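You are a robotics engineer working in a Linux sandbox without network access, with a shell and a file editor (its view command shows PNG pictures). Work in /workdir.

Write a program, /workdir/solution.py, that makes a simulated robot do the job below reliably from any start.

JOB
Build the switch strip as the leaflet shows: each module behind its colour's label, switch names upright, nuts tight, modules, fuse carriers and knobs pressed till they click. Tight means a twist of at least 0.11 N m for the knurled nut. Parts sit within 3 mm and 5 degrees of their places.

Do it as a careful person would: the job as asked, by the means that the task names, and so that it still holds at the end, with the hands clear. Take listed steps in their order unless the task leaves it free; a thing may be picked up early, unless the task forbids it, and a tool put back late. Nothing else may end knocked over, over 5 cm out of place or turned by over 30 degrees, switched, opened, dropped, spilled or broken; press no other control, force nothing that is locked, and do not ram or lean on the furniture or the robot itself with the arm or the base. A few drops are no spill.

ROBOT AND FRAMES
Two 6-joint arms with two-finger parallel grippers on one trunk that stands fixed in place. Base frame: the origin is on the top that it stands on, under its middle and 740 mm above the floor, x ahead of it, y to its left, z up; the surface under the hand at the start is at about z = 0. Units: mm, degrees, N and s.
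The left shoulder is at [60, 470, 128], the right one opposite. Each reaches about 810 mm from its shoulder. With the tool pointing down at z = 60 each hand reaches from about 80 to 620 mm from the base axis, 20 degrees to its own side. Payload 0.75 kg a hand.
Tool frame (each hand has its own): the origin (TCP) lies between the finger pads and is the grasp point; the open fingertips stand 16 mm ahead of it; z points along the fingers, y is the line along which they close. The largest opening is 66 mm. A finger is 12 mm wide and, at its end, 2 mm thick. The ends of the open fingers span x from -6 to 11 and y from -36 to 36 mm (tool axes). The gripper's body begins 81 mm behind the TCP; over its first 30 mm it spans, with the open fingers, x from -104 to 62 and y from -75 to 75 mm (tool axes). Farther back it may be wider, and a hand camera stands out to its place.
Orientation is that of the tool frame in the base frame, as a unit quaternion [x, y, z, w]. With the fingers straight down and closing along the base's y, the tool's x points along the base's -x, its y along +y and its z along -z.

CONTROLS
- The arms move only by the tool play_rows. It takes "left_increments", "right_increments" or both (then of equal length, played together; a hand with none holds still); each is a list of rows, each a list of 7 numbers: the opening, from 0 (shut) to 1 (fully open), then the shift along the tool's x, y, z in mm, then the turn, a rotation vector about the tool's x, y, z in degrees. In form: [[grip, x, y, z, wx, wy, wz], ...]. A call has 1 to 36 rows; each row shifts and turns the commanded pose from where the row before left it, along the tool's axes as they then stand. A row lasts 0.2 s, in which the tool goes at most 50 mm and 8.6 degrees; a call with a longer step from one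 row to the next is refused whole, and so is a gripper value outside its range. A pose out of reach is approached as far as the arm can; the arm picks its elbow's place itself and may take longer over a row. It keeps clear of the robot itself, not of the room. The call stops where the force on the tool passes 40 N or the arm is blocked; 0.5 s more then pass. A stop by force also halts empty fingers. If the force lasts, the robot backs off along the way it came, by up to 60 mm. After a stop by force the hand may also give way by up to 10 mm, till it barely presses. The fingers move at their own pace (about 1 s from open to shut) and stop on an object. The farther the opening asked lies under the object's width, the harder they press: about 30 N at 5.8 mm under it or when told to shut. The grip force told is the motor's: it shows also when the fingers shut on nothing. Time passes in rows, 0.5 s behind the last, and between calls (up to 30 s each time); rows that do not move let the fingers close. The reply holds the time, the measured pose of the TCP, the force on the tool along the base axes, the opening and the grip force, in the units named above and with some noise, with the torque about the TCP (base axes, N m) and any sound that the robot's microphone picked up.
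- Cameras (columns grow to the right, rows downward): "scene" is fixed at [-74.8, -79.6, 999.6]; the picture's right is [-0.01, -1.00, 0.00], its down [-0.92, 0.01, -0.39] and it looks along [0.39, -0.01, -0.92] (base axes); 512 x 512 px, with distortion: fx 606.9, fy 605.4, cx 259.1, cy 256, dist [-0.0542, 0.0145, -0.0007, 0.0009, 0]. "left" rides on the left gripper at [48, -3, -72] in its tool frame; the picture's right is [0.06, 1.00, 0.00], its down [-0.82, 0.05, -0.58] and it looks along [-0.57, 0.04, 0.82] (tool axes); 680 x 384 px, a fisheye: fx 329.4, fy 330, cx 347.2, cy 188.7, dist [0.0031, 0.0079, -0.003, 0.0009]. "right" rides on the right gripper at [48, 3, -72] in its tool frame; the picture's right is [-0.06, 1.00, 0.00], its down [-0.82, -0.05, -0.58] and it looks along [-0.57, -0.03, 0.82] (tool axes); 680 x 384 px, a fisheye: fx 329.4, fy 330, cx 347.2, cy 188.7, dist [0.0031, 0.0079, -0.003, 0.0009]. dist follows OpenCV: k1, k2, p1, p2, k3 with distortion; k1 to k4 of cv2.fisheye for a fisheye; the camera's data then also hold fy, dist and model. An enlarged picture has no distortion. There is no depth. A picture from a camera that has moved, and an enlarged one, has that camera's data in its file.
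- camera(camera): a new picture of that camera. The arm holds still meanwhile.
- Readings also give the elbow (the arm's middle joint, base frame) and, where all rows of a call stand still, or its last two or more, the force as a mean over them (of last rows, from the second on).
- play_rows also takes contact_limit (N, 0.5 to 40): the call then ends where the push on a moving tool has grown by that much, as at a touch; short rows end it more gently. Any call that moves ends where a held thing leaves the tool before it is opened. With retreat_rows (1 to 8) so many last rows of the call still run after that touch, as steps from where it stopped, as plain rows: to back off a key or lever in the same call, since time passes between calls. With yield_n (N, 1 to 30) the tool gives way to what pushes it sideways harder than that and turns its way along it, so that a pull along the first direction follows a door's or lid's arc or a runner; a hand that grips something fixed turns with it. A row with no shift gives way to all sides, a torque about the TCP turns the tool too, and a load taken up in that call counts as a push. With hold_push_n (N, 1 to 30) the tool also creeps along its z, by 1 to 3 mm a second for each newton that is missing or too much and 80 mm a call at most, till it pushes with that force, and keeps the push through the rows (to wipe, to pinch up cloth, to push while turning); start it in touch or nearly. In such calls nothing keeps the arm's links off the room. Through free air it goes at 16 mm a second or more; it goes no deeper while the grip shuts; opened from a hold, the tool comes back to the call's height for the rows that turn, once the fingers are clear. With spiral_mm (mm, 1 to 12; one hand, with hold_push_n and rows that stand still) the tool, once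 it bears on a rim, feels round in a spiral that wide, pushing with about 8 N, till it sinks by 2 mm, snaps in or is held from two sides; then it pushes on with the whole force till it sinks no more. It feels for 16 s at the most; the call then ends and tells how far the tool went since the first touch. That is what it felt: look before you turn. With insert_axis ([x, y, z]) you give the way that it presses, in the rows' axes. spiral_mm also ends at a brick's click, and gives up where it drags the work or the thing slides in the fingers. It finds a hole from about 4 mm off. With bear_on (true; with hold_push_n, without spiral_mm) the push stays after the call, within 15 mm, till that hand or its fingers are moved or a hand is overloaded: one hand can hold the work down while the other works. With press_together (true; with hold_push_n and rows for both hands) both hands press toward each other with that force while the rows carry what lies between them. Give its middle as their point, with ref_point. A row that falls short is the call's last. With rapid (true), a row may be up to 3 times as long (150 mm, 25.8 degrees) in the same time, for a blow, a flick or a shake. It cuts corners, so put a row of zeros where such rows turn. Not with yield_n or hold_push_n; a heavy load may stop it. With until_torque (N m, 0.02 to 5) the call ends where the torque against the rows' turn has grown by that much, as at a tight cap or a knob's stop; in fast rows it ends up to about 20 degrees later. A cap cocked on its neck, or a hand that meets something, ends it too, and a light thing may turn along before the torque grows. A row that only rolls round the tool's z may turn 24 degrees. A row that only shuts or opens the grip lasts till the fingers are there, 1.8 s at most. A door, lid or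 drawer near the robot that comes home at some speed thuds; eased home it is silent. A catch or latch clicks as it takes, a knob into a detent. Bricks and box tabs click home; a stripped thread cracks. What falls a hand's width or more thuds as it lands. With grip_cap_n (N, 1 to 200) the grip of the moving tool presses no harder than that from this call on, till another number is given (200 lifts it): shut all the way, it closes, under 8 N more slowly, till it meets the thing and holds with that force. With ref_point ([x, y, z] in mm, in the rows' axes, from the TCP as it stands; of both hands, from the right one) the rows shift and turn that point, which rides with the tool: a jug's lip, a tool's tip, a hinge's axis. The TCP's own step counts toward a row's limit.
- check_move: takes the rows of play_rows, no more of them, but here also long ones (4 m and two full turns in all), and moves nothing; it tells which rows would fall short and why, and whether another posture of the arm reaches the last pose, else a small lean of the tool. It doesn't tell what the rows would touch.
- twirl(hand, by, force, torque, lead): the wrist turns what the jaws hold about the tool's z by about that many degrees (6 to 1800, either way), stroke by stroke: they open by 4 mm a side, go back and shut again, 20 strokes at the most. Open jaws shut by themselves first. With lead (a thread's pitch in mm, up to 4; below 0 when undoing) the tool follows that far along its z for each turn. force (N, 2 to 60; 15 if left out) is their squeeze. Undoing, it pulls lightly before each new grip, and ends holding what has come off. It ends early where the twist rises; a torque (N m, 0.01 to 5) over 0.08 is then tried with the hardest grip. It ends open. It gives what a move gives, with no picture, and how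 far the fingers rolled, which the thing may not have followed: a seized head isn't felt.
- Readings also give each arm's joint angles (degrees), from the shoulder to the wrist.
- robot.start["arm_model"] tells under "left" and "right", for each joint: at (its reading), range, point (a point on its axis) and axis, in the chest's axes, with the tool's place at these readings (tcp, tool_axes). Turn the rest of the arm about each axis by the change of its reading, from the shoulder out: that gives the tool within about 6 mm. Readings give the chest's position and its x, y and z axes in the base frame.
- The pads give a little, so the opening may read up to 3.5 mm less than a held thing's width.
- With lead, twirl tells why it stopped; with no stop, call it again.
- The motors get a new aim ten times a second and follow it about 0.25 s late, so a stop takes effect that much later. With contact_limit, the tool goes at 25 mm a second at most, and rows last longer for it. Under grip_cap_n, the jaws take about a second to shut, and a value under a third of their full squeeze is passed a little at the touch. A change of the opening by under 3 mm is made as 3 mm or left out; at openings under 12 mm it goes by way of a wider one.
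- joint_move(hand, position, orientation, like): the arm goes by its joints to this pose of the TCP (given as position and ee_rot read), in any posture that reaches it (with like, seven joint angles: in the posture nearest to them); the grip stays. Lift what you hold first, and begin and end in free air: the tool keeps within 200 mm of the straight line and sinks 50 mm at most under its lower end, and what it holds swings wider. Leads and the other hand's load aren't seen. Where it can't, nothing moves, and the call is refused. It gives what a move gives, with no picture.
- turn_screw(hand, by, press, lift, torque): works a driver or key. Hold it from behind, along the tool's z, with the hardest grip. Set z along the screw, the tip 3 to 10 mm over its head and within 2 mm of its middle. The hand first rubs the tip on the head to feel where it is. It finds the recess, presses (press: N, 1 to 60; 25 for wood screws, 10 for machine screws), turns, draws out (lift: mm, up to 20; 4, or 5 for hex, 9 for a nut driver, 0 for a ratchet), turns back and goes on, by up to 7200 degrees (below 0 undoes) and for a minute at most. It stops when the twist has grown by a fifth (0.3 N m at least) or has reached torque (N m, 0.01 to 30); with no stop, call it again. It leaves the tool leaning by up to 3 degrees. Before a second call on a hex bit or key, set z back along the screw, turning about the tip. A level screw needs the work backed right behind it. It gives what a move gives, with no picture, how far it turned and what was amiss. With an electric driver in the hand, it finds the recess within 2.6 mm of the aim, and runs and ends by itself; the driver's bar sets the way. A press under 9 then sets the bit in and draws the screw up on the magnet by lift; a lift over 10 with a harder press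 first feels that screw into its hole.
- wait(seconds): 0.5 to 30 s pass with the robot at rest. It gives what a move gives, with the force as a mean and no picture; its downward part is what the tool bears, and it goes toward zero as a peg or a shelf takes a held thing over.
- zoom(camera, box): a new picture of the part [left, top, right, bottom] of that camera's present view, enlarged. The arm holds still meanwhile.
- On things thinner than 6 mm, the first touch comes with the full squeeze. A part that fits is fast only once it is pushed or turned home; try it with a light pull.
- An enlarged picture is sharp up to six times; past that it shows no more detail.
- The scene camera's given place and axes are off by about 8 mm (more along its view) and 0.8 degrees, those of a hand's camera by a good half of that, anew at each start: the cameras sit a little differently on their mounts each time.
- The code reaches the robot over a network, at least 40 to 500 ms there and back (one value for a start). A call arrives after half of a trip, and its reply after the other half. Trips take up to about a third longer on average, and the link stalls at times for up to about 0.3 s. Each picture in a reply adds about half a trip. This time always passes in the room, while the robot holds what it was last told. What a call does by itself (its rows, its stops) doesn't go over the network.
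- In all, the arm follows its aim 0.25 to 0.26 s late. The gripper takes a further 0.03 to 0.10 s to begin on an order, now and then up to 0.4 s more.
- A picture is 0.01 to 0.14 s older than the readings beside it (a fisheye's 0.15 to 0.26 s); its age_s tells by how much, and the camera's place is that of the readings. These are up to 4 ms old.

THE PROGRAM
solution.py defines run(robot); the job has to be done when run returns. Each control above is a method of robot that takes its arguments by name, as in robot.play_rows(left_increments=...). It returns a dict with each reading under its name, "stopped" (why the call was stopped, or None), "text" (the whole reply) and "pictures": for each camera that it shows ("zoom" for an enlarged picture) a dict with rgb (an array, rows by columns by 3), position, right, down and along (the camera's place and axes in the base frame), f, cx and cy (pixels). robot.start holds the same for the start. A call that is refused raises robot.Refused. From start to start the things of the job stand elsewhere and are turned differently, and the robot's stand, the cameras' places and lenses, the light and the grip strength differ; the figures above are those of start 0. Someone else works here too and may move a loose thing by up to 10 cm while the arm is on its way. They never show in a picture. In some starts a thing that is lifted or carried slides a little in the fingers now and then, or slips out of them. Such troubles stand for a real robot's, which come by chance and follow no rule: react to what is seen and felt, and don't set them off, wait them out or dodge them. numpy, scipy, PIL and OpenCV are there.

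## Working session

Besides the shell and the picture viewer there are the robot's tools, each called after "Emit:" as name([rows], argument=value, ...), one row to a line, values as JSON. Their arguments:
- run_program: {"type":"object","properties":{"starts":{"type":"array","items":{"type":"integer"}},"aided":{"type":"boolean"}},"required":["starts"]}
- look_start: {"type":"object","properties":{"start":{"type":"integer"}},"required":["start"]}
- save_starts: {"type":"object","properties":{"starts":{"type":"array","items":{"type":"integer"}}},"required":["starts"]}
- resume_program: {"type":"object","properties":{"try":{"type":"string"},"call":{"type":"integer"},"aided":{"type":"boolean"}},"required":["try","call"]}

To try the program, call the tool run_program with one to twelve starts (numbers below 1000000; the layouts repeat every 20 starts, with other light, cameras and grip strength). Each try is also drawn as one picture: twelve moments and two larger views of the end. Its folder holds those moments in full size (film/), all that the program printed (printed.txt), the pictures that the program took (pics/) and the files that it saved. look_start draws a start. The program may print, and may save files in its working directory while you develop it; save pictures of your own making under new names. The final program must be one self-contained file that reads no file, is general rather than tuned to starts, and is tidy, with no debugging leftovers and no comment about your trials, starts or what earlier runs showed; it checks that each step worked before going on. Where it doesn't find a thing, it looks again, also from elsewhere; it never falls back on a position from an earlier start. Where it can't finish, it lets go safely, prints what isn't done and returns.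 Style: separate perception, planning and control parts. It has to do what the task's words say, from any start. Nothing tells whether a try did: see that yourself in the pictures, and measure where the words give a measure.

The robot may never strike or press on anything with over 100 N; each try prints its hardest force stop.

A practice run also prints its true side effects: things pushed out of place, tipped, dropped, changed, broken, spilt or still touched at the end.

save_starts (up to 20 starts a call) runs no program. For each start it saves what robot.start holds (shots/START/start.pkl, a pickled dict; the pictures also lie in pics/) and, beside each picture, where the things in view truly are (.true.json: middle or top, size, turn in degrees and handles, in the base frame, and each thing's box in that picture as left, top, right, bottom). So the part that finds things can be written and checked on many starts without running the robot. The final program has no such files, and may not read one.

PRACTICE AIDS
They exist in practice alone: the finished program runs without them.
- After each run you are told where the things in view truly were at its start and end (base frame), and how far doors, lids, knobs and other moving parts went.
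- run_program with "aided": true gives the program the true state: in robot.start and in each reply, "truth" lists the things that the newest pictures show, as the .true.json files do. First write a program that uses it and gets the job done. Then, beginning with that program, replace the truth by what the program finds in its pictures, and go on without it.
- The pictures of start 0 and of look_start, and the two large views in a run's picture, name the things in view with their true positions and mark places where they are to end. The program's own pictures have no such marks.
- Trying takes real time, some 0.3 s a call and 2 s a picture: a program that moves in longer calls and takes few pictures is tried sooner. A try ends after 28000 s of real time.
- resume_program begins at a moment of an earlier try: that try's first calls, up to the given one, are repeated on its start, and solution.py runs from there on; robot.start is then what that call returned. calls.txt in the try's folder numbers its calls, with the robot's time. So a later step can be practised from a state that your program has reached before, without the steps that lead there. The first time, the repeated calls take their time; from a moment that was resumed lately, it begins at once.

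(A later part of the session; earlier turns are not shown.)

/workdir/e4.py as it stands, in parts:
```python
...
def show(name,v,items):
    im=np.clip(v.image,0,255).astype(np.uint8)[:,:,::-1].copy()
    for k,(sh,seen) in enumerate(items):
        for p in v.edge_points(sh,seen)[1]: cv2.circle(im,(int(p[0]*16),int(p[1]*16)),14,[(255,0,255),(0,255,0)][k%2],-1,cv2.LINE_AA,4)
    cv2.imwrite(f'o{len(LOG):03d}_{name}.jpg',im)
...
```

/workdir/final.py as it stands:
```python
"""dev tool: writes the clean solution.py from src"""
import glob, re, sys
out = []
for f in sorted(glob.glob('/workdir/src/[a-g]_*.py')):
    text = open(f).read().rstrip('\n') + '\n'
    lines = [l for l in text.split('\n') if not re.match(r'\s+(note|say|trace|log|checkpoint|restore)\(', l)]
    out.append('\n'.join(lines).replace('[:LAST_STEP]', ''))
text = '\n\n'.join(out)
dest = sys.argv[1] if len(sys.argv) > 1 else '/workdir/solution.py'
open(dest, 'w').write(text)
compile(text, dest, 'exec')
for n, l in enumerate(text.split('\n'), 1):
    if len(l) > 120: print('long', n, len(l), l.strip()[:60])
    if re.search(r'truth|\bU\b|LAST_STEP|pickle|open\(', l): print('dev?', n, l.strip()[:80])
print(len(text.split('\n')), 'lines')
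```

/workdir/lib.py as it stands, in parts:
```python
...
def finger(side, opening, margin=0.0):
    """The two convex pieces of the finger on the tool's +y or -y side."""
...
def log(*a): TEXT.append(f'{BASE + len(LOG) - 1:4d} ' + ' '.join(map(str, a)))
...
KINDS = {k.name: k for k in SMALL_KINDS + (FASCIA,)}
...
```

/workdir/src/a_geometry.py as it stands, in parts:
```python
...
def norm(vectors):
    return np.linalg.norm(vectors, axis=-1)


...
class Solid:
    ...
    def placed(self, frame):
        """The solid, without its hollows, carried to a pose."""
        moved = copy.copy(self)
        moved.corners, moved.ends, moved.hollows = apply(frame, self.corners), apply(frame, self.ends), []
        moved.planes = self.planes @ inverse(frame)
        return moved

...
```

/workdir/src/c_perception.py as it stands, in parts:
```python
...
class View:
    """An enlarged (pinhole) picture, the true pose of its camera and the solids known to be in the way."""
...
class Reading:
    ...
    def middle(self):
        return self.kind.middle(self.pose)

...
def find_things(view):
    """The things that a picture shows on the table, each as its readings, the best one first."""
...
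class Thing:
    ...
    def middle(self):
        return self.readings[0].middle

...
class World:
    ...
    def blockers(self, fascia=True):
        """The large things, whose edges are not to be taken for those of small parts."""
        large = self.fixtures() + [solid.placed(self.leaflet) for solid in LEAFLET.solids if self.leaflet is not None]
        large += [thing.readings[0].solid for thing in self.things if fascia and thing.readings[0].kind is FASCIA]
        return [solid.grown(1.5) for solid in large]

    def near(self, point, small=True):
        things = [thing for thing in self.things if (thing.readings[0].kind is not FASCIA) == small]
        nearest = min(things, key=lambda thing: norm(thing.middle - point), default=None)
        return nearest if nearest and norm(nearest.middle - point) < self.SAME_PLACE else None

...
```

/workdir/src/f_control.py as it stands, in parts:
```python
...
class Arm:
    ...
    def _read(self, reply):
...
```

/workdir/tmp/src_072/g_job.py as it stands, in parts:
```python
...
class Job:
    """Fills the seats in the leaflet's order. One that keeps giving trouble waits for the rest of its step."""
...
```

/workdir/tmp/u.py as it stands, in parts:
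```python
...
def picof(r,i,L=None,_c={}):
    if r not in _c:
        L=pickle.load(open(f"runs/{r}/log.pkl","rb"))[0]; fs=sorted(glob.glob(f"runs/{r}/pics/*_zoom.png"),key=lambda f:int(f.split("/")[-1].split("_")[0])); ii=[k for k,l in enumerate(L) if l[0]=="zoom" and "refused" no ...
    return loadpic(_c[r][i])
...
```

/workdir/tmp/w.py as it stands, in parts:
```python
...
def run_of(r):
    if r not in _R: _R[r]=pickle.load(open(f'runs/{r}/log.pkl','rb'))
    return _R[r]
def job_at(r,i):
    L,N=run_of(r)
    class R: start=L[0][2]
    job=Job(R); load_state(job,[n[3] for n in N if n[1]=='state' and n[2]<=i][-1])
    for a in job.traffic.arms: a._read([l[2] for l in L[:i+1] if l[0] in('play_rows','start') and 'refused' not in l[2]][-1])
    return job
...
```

Emit:
run_program(starts=[271], aided=false)

```text
start 271: the program ran to its end; ended at 1005 s after 437 calls; force stops 0; side effects: none; picture: runs/073_start271/film.png
truly, at the start (base frame, mm): brass fascia middle [467.0, -112.0, 7.0], turned 86.0 degrees; red switch module middle [369.0, -331.0, 20.0], turned -115.0 degrees; yellow switch module middle [414.0, 87.0, 20.0], turned -61.0 degrees; blue switch module middle [140.0, 127.0, 12.0], turned -111.0 degrees; green switch module middle [233.0, 88.0, 12.0], turned 42.0 degrees; white pilot lamp middle [170.0, -167.0, 12.0], turned 140.0 degrees; orange fuse holder middle [507.0, 143.0, 12.0], turned -125.0 degrees; brown fuse holder middle [105.0, -317.0, 12.0], turned 144.0 degrees; black dimmer module middle [282.0, -350.0, 30.0], turned -67.0 degrees; teal dimmer module middle [362.0, 200.0, 30.0], turned -101.0 degrees; orange fuse carrier middle [275.0, -282.0, 14.0], turned -63.0 degrees; brown fuse carrier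 middle [280.0, -73.0, 14.0], turned -83.0 degrees; knurled nut middle [260.0, 15.0, 5.0], turned -92.0 degrees; knurled nut middle [301.0, -13.0, 5.0], turned -88.0 degrees; dimmer knob middle [232.0, -99.0, 9.0], turned -103.0 degrees; dimmer knob middle [299.0, -154.0, 9.0], turned -95.0 degrees
truly, at the end (base frame, mm): brass fascia middle [467.0, -112.0, 7.0], turned 86.0 degrees; red switch module middle [350.0, -16.0, 28.0], turned -90.0 degrees; yellow switch module middle [350.0, -44.0, 29.0], turned -90.0 degrees; blue switch module middle [350.0, -156.0, 28.0], turned -90.0 degrees; green switch module middle [350.0, -184.0, 28.0], turned -89.0 degrees; white pilot lamp middle [350.0, -100.0, 28.0], turned 91.0 degrees; orange fuse holder middle [350.0, -72.0, 26.0], turned -90.0 degrees; brown fuse holder middle [350.0, -128.0, 26.0], turned 90.0 degrees; black dimmer module middle [282.0, -350.0, 30.0], turned -67.0 degrees; teal dimmer module middle [362.0, 200.0, 30.0], turned -101.0 degrees; orange fuse carrier middle [275.0, -282.0, 14.0], turned -63.0 degrees; brown fuse carrier middle [280.0, -73.0, 14.0], turned -83.0 degrees; knurled nut middle [260.0, 15.0, 5.0], turned -92.0 degrees; knurled nut middle [301.0, -13.0, 5.0], turned -88.0 degrees; dimmer knob middle [232.0, -99.0, 9.0], turned -103.0 degrees; dimmer knob middle [299.0, -154.0, 9.0], turned -95.0 degrees
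Not done: black dimmer at -130 mm, teal dimmer at +130 mm, brass fascia at +0 mm, orange fuse carrier at -28 mm, brown fuse carrier at +28 mm, steel nut at -130 mm, steel nut at +130 mm, brass knob at -130 mm, brass knob at +130 mm
cpu 116
```

```bash
cd /workdir; grep -n "search\|==\|!!!!\|adopt" runs/073_start271/text.txt | cut -c1-130; cat > tmp/g1.py <<'EOF'
from tmp.w import *
r='073_start271'; L,N=run_of(r)
for n in N:
    if n[1]=='state' and n[2]<230:
        for t in n[3]['things']:
            mid=KINDS[t[0][0]].middle(t[0][1])
            if norm(mid[:2]-(233,88))<30: print(n[2],mid,' | '.join('%s z%.0f %.2f %s'%(x[0],x[1][2,2],x[2],{k:round(v) for k,v in x[3].items()}) for x in t))
    if n[1]=='inspect' and n[0]<230: print('inspect',n[0],n[2],n[6])
for i in (36,38,40):
    job=job_at(r,60)
    for a in job.traffic.arms: a._read([l[2] for l in L[:i+1] if l[0] in('play_rows','start')][-1])
    arm=[a for a in job.traffic.arms if a.side==L[i][1]['camera']][0]
    v=View(picof(r,i),arm.camera,[p.placed(arm.tool) for s in(-1,1) for p in finger(s,arm.opening,1.0)]+job.world.blockers(),arm.white)
    for rs in find_things(v):
        if norm(rs[0].middle[:2]-(233,88))<30: print(i,show(rs))
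EOF
python3 -m tmp.g1 | cut -c1-520
```

```text
2:  53 == red switch at -84 mm fit 0.4 r [ 376.2 -328.8   16.6] [355.7 -13.5   8. ] pitch 0 F [0.9 0.7 3.4] op 66.0  
12:  85 == yellow switch at -56 mm stage 3.4 l [419.5  89.   16.8] [225.   0.   0.] pitch 0 F [-9.6  7.4 -1.2] op 66.0  
17: 105 == yellow switch at -56 mm fit 0.0 r [225.5  -1.7  16.8] [355.9 -41.5   8. ] pitch 0 F [5.8 1.  3.4] op 65.7  
27: 138 == blue switch at +56 mm stage 4.8 l [146.4 133.2  12.6] [135.  45.   0.] pitch 30 F [ 6.3 -0.3  2.8] op 65.7  
32: 158 == blue switch at +56 mm fit 0.0 r [135.7  44.6  16.8] [ 356.6 -153.5    8. ] pitch 0 F [ 6.2 -0.3  3.4] op 65.7  
42: 190 == green switch at +84 mm stage 4.1 l [234.5  87.7  12.6] [222.6  27.1   0. ] pitch 45 F [ 5.6 -0.2  3. ] op 65.7  
47: 212 == green switch at +84 mm fit 0.0 r [223.4  27.5  16.6] [ 356.7 -181.5    8. ] pitch 0 F [5.5 0.9 3.1] op 65.7  
58: 242 == white pilot lamp at +0 mm stage 4.1 r [ 180.1 -168.1   12.2] [ 167.4 -178.3    0. ] pitch 38 F [0.7 0.8 2.8] op 65.7  
63: 259 == white pilot lamp at +0 mm fit 0.0 r [ 168.6 -176.9   16.9] [356.2 -97.5   8. ] pitch 0 F [ 0.6 -0.1  2.5] op 65.7  
73: 294 == orange fuse holder at -28 mm stage 9.1 l [511.2 144.3  12.7] [475.6 165.3  11.9] pitch 8 F [-10.9   6.3  -1.4] op 65.7 
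78: 312 == orange fuse holder at -28 mm stage 4.6 l [478.3 181.4  12.7] [225.   0.   0.] pitch 45 F [-8.   8.3 -1.4] op 66.0  
83: 333 == orange fuse holder at -28 mm fit 0.0 r [225.6  -2.1  17.1] [356.1 -69.5   8. ] pitch 0 F [6.  1.  3.1] op 65.7  
94: 365 == brown fuse holder at +28 mm stage 9.7 r [ 111.5 -314.3   12.9] [ 105.9 -181.7   11.8] pitch 38 F [ 3.   5.8 -0.4] op 66
99: 386 == brown fuse holder at +28 mm stage 4.0 r [  91.5 -178.3   12.9] [ 107.4 -180.     0. ] pitch 45 F [-1.7 -6.6 -1. ] op 66
104: 407 == brown fuse holder at +28 mm fit 0.0 r [ 108.2 -179.1   17. ] [ 356.4 -125.5    8. ] pitch 0 F [ 0.1 -7.2 -1.2] op 66.0
51 [235.3  87.8  11.8] fuse holder z-0 0.79 {'orange': 160, 'brown': 197} | switch z0 0.80 {'red': 127, 'yellow': 127, 'blue': 127, 'green': 159} | pilot lamp z0 0.79 {'white': 138} | pilot lamp z-0 0.74 {'white': 135} | fuse holder z0 0.80 {'orange': 114, 'brown': 114} | switch z-0 0.64 {'red': 94, 'yellow': 110, 'blue': 94, 'green': 94} | dimmer z0 0.76 {'black': 56, 'teal': 56} | dimmer z-0 0.69 {'black': 33, 'teal': 33}
inspect 53 right [ 376.2 -328.8   16.6]
82 [235.3  87.8  11.8] fuse holder z-0 0.79 {'orange': 160, 'brown': 197} | switch z0 0.80 {'red': 127, 'yellow': 127, 'blue': 127, 'green': 159} | pilot lamp z0 0.79 {'white': 138} | pilot lamp z-0 0.74 {'white': 135} | fuse holder z0 0.80 {'orange': 114, 'brown': 114} | switch z-0 0.64 {'red': 94, 'yellow': 110, 'blue': 94, 'green': 94} | dimmer z0 0.76 {'black': 56, 'teal': 56} | dimmer z-0 0.69 {'black': 33, 'teal': 33}
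inspect 85 left [419.5  89.   16.8]
inspect 103 left [225.5  -1.7  16.8]
inspect 105 left [265.8  17.5   4.9]
136 [235.3  87.8  11.8] fuse holder z-0 0.79 {'orange': 160, 'brown': 197} | switch z0 0.80 {'red': 127, 'yellow': 127, 'blue': 127, 'green': 159} | pilot lamp z0 0.79 {'white': 138} | pilot lamp z-0 0.74 {'white': 135} | fuse holder z0 0.80 {'orange': 114, 'brown': 114} | switch z-0 0.64 {'red': 94, 'yellow': 110, 'blue': 94, 'green': 94} | dimmer z0 0.76 {'black': 56, 'teal': 56} | dimmer z-0 0.69 {'black': 33, 'teal': 33}
inspect 138 right [146.4 133.2  12.6]
inspect 158 left [135.7  44.6  16.8]
188 [235.3  87.8  11.8] fuse holder z-0 0.79 {'orange': 160, 'brown': 197} | switch z0 0.80 {'red': 127, 'yellow': 127, 'blue': 127, 'green': 159} | pilot lamp z0 0.79 {'white': 138} | pilot lamp z-0 0.74 {'white': 135} | fuse holder z0 0.80 {'orange': 114, 'brown': 114} | switch z-0 0.64 {'red': 94, 'yellow': 110, 'blue': 94, 'green': 94} | dimmer z0 0.76 {'black': 56, 'teal': 56} | dimmer z-0 0.69 {'black': 33, 'teal': 33}
inspect 190 right [234.5  87.7  12.6]
inspect 212 left [223.4  27.5  16.6]
36 switch z-0 0.75 {'red': 121, 'yellow': 121, 'blue': 121, 'green': 176} | ot lamp z-0 0.77 {'white': 122} |  holder z-0 0.73 {'orange': 80, 'brown': 121} |  holder z-0 0.74 {'orange': 119, 'brown': 119} | ot lamp z-0 0.68 {'white': 90} | switch z-0 0.66 {'red': 66, 'yellow': 82, 'blue': 66, 'green': 66} | dimmer z-0 0.61 {'black': 8, 'teal': 8} | dimmer z-0 0.64 {'black': 6, 'teal': 6}
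38  holder z-0 0.79 {'orange': 160, 'brown': 197} | switch z0 0.80 {'red': 127, 'yellow': 127, 'blue': 127, 'green': 159} | ot lamp z0 0.79 {'white': 138} | ot lamp z-0 0.74 {'white': 135} |  holder z0 0.80 {'orange': 114, 'brown': 114} | switch z-0 0.64 {'red': 94, 'yellow': 110, 'blue': 94, 'green': 94} | dimmer z0 0.76 {'black': 56, 'teal': 56} | dimmer z-0 0.69 {'black': 33, 'teal': 33}
40 switch z0 0.78 {'red': 111, 'yellow': 111, 'blue': 111, 'green': 158} | ot lamp z0 0.76 {'white': 129} | ot lamp z-0 0.63 {'white': 113} |  holder z0 0.78 {'orange': 99, 'brown': 99} |  holder z0 0.62 {'orange': 71, 'brown': 85} | switch z-0 0.62 {'red': 68, 'yellow': 74, 'blue': 68, 'green': 68} | dimmer z0 0.70 {'black': 24, 'teal': 24} | dimmer z-0 0.55 {'black': -22, 'teal': -22}
```

```bash
cd /workdir && cat > tmp/j_mis.py <<'EOF'

_build = Job.build
def build(self):
    t = self.world.near(np.array([235, 88, 12.]))
    for r in t.readings:
        if 'green' in r.scores: r.scores['green'] -= 40
    t.checked = True
    _build(self)
Job.build = build
EOF
echo "073_start271 188 1" > resume.txt; ./build.sh src/g_job.py tmp/j_mis.py && echo ok
```

```text
ok
```

Emit:
resume_program(try="073_start271", call=188, aided=false)

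```text
start 271: the program ran to its end; ended at 905 s after 121 calls; force stops 0; side effects: none; picture: runs/074_start271/film.png
truly, at the start (base frame, mm): brass fascia middle [467.0, -112.0, 7.0], turned 86.0 degrees; red switch module middle [369.0, -331.0, 20.0], turned -115.0 degrees; yellow switch module middle [414.0, 87.0, 20.0], turned -61.0 degrees; blue switch module middle [140.0, 127.0, 12.0], turned -111.0 degrees; green switch module middle [233.0, 88.0, 12.0], turned 42.0 degrees; white pilot lamp middle [170.0, -167.0, 12.0], turned 140.0 degrees; orange fuse holder middle [507.0, 143.0, 12.0], turned -125.0 degrees; brown fuse holder middle [105.0, -317.0, 12.0], turned 144.0 degrees; black dimmer module middle [282.0, -350.0, 30.0], turned -67.0 degrees; teal dimmer module middle [362.0, 200.0, 30.0], turned -101.0 degrees; orange fuse carrier middle [275.0, -282.0, 14.0], turned -63.0 degrees; brown fuse carrier middle [280.0, -73.0, 14.0], turned -83.0 degrees; knurled nut middle [260.0, 15.0, 5.0], turned -92.0 degrees; knurled nut middle [301.0, -13.0, 5.0], turned -88.0 degrees; dimmer knob middle [232.0, -99.0, 9.0], turned -103.0 degrees; dimmer knob middle [299.0, -154.0, 9.0], turned -95.0 degrees
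truly, at the end (base frame, mm): brass fascia middle [467.0, -112.0, 7.0], turned 86.0 degrees; red switch module middle [350.0, -16.0, 28.0], turned -90.0 degrees; yellow switch module middle [350.0, -44.0, 29.0], turned -90.0 degrees; blue switch module middle [350.0, -156.0, 28.0], turned -90.0 degrees; green switch module middle [350.0, -184.0, 28.0], turned -90.0 degrees; white pilot lamp middle [170.0, -167.0, 12.0], turned 140.0 degrees; orange fuse holder middle [507.0, 143.0, 12.0], turned -125.0 degrees; brown fuse holder middle [105.0, -317.0, 12.0], turned 144.0 degrees; black dimmer module middle [282.0, -350.0, 30.0], turned -67.0 degrees; teal dimmer module middle [362.0, 200.0, 30.0], turned -101.0 degrees; orange fuse carrier middle [275.0, -282.0, 14.0], turned -63.0 degrees; brown fuse carrier middle [280.0, -73.0, 14.0], turned -83.0 degrees; knurled nut middle [260.0, 15.0, 5.0], turned -92.0 degrees; knurled nut middle [301.0, -13.0, 5.0], turned -88.0 degrees; dimmer knob middle [232.0, -99.0, 9.0], turned -103.0 degrees; dimmer knob middle [299.0, -154.0, 9.0], turned -95.0 degrees
Not done: white pilot lamp at +0 mm, orange fuse holder at -28 mm, brown fuse holder at +28 mm, black dimmer at -130 mm, teal dimmer at +130 mm, brass fascia at +0 mm, orange fuse carrier at -28 mm, brown fuse carrier at +28 mm, steel nut at -130 mm, steel nut at +130 mm, brass knob at -130 mm, brass knob at +130 mm
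cpu 237
```

```bash
cd /workdir && rm resume.txt; cut -c1-150 runs/074_start271/text.txt; python3 - <<'EOF'
import pickle,numpy as np
np.set_printoptions(precision=0,suppress=True)
L,N=pickle.load(open('/workdir/runs/074_start271/log.pkl','rb'))
for n in N:
    if n[1]=='inspect': print(n[0]+188,n[2],n[6],[(t[0][0],round(t[0][2],2),{k:round(v) for k,v in t[0][3].items()}) for t in n[7]])
EOF
```

```text
 188 checkpoint
 188 search green switch at +84 mm
 250 == green switch at +84 mm stage 4.1 l [235.1  87.3  12.5] [223.2  26.6   0. ] pitch 45 F [  3.6 -10.6  -0.8] op 65.7  
 253 relocate 0.79 [0.8 1.3 0.3 0.3 0.5 0.3] {'red': 130, 'yellow': 130, 'blue': 130, 'green': 173}
 259 shut l [-0.8 -0.5  1.  -0.  -0.1  0.2] F [-0.9  1.6  2.6] op 38.9  
 263 held 0.73 [-1.  -0.7  3.6 -0.9 -1.8 -0.1]
 269 down l [ 1.8 -1.1  2.8 -0.4 -0.3  0.1] F [1.5 0.  4. ] op 38.9  
 276 == green switch at +84 mm fit 0.0 r [225.   26.1  16.7] [ 356.7 -181.5    8. ] pitch 0 F [5.9 0.2 3.2] op 65.7  
 279 relocate 0.77 [ 0.2  0.8 -0.1 -0.1  0.2  0.1] {'red': 121, 'yellow': 121, 'blue': 121, 'green': 171}
 284 shut r [ 0.2 -1.1 -0.4  0.2 -0.1 -0. ] F [ 3.2  8.2 -0.5] op 38.9  
 287 held 0.73 [ 0.2  0.1 -0.6  0.2 -0.5 -0.1]
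 291 lined r [-0.2 -0.3 25.8 -0.1  0.1 -0.3] F [ 0.4  1.  -4.3] op 38.9  
 292 touch r [ 0.4  0.2 19.1 -0.1 -0.2 -0.1] F [0.7 0.4 3.1] op 38.9  
 293 felt r [ 0.4  0.1  9.4  0.4  0.1 -0.1] F [-2.1 -2.2  0.2] op 38.9 stopped in row 2 (right hand): it sank and bears again, or is held from two sid
 303 tips r [-1.4 -0.4 -7.   0.4 -0.4 -0.1] F [ 1.6  3.2 10.1] op 33.7  
 304 bear11 r [-1.2 -0.3 -5.6  0.3 -0.3 -0.1] F [-1.3 -1.6 16.4] op 33.7  
 305 bear15 r [-1.3 -0.5 -0.2 -0.  -0.  -0.1] F [ 1.6  1.8 18. ] op 33.7  snap
 307 checkpoint
228 right [ 111. -315.   13.] [('fuse holder', 0.89, {'orange': 66, 'brown': 122})]
232 right [ 180. -168.   12.] [('pilot lamp', 0.94, {'white': 141})]
248 left [511. 144.  13.] [('fuse holder', 0.98, {'orange': 133, 'brown': 83})]
250 left [235.  87.  12.] [('switch', 0.77, {'red': 103, 'yellow': 103, 'blue': 103, 'green': 156})]
274 left [225.  26.  17.] [('switch', 0.8, {'red': 82, 'yellow': 82, 'blue': 82, 'green': 147})]
276 left [266.  18.   5.] [('nut', 0.73, {'steel': 71})]
```

```bash
cd /workdir && ls resume.txt 2>/dev/null; python3 final.py tmp/clean.py && python3 tmp/unused.py && python3 final.py && cp solution.py tmp/solution_075.py && rm -rf tmp/src_075 && cp -r src tmp/src_075
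```

```text
2486 lines
def run 2480
2486 lines
```

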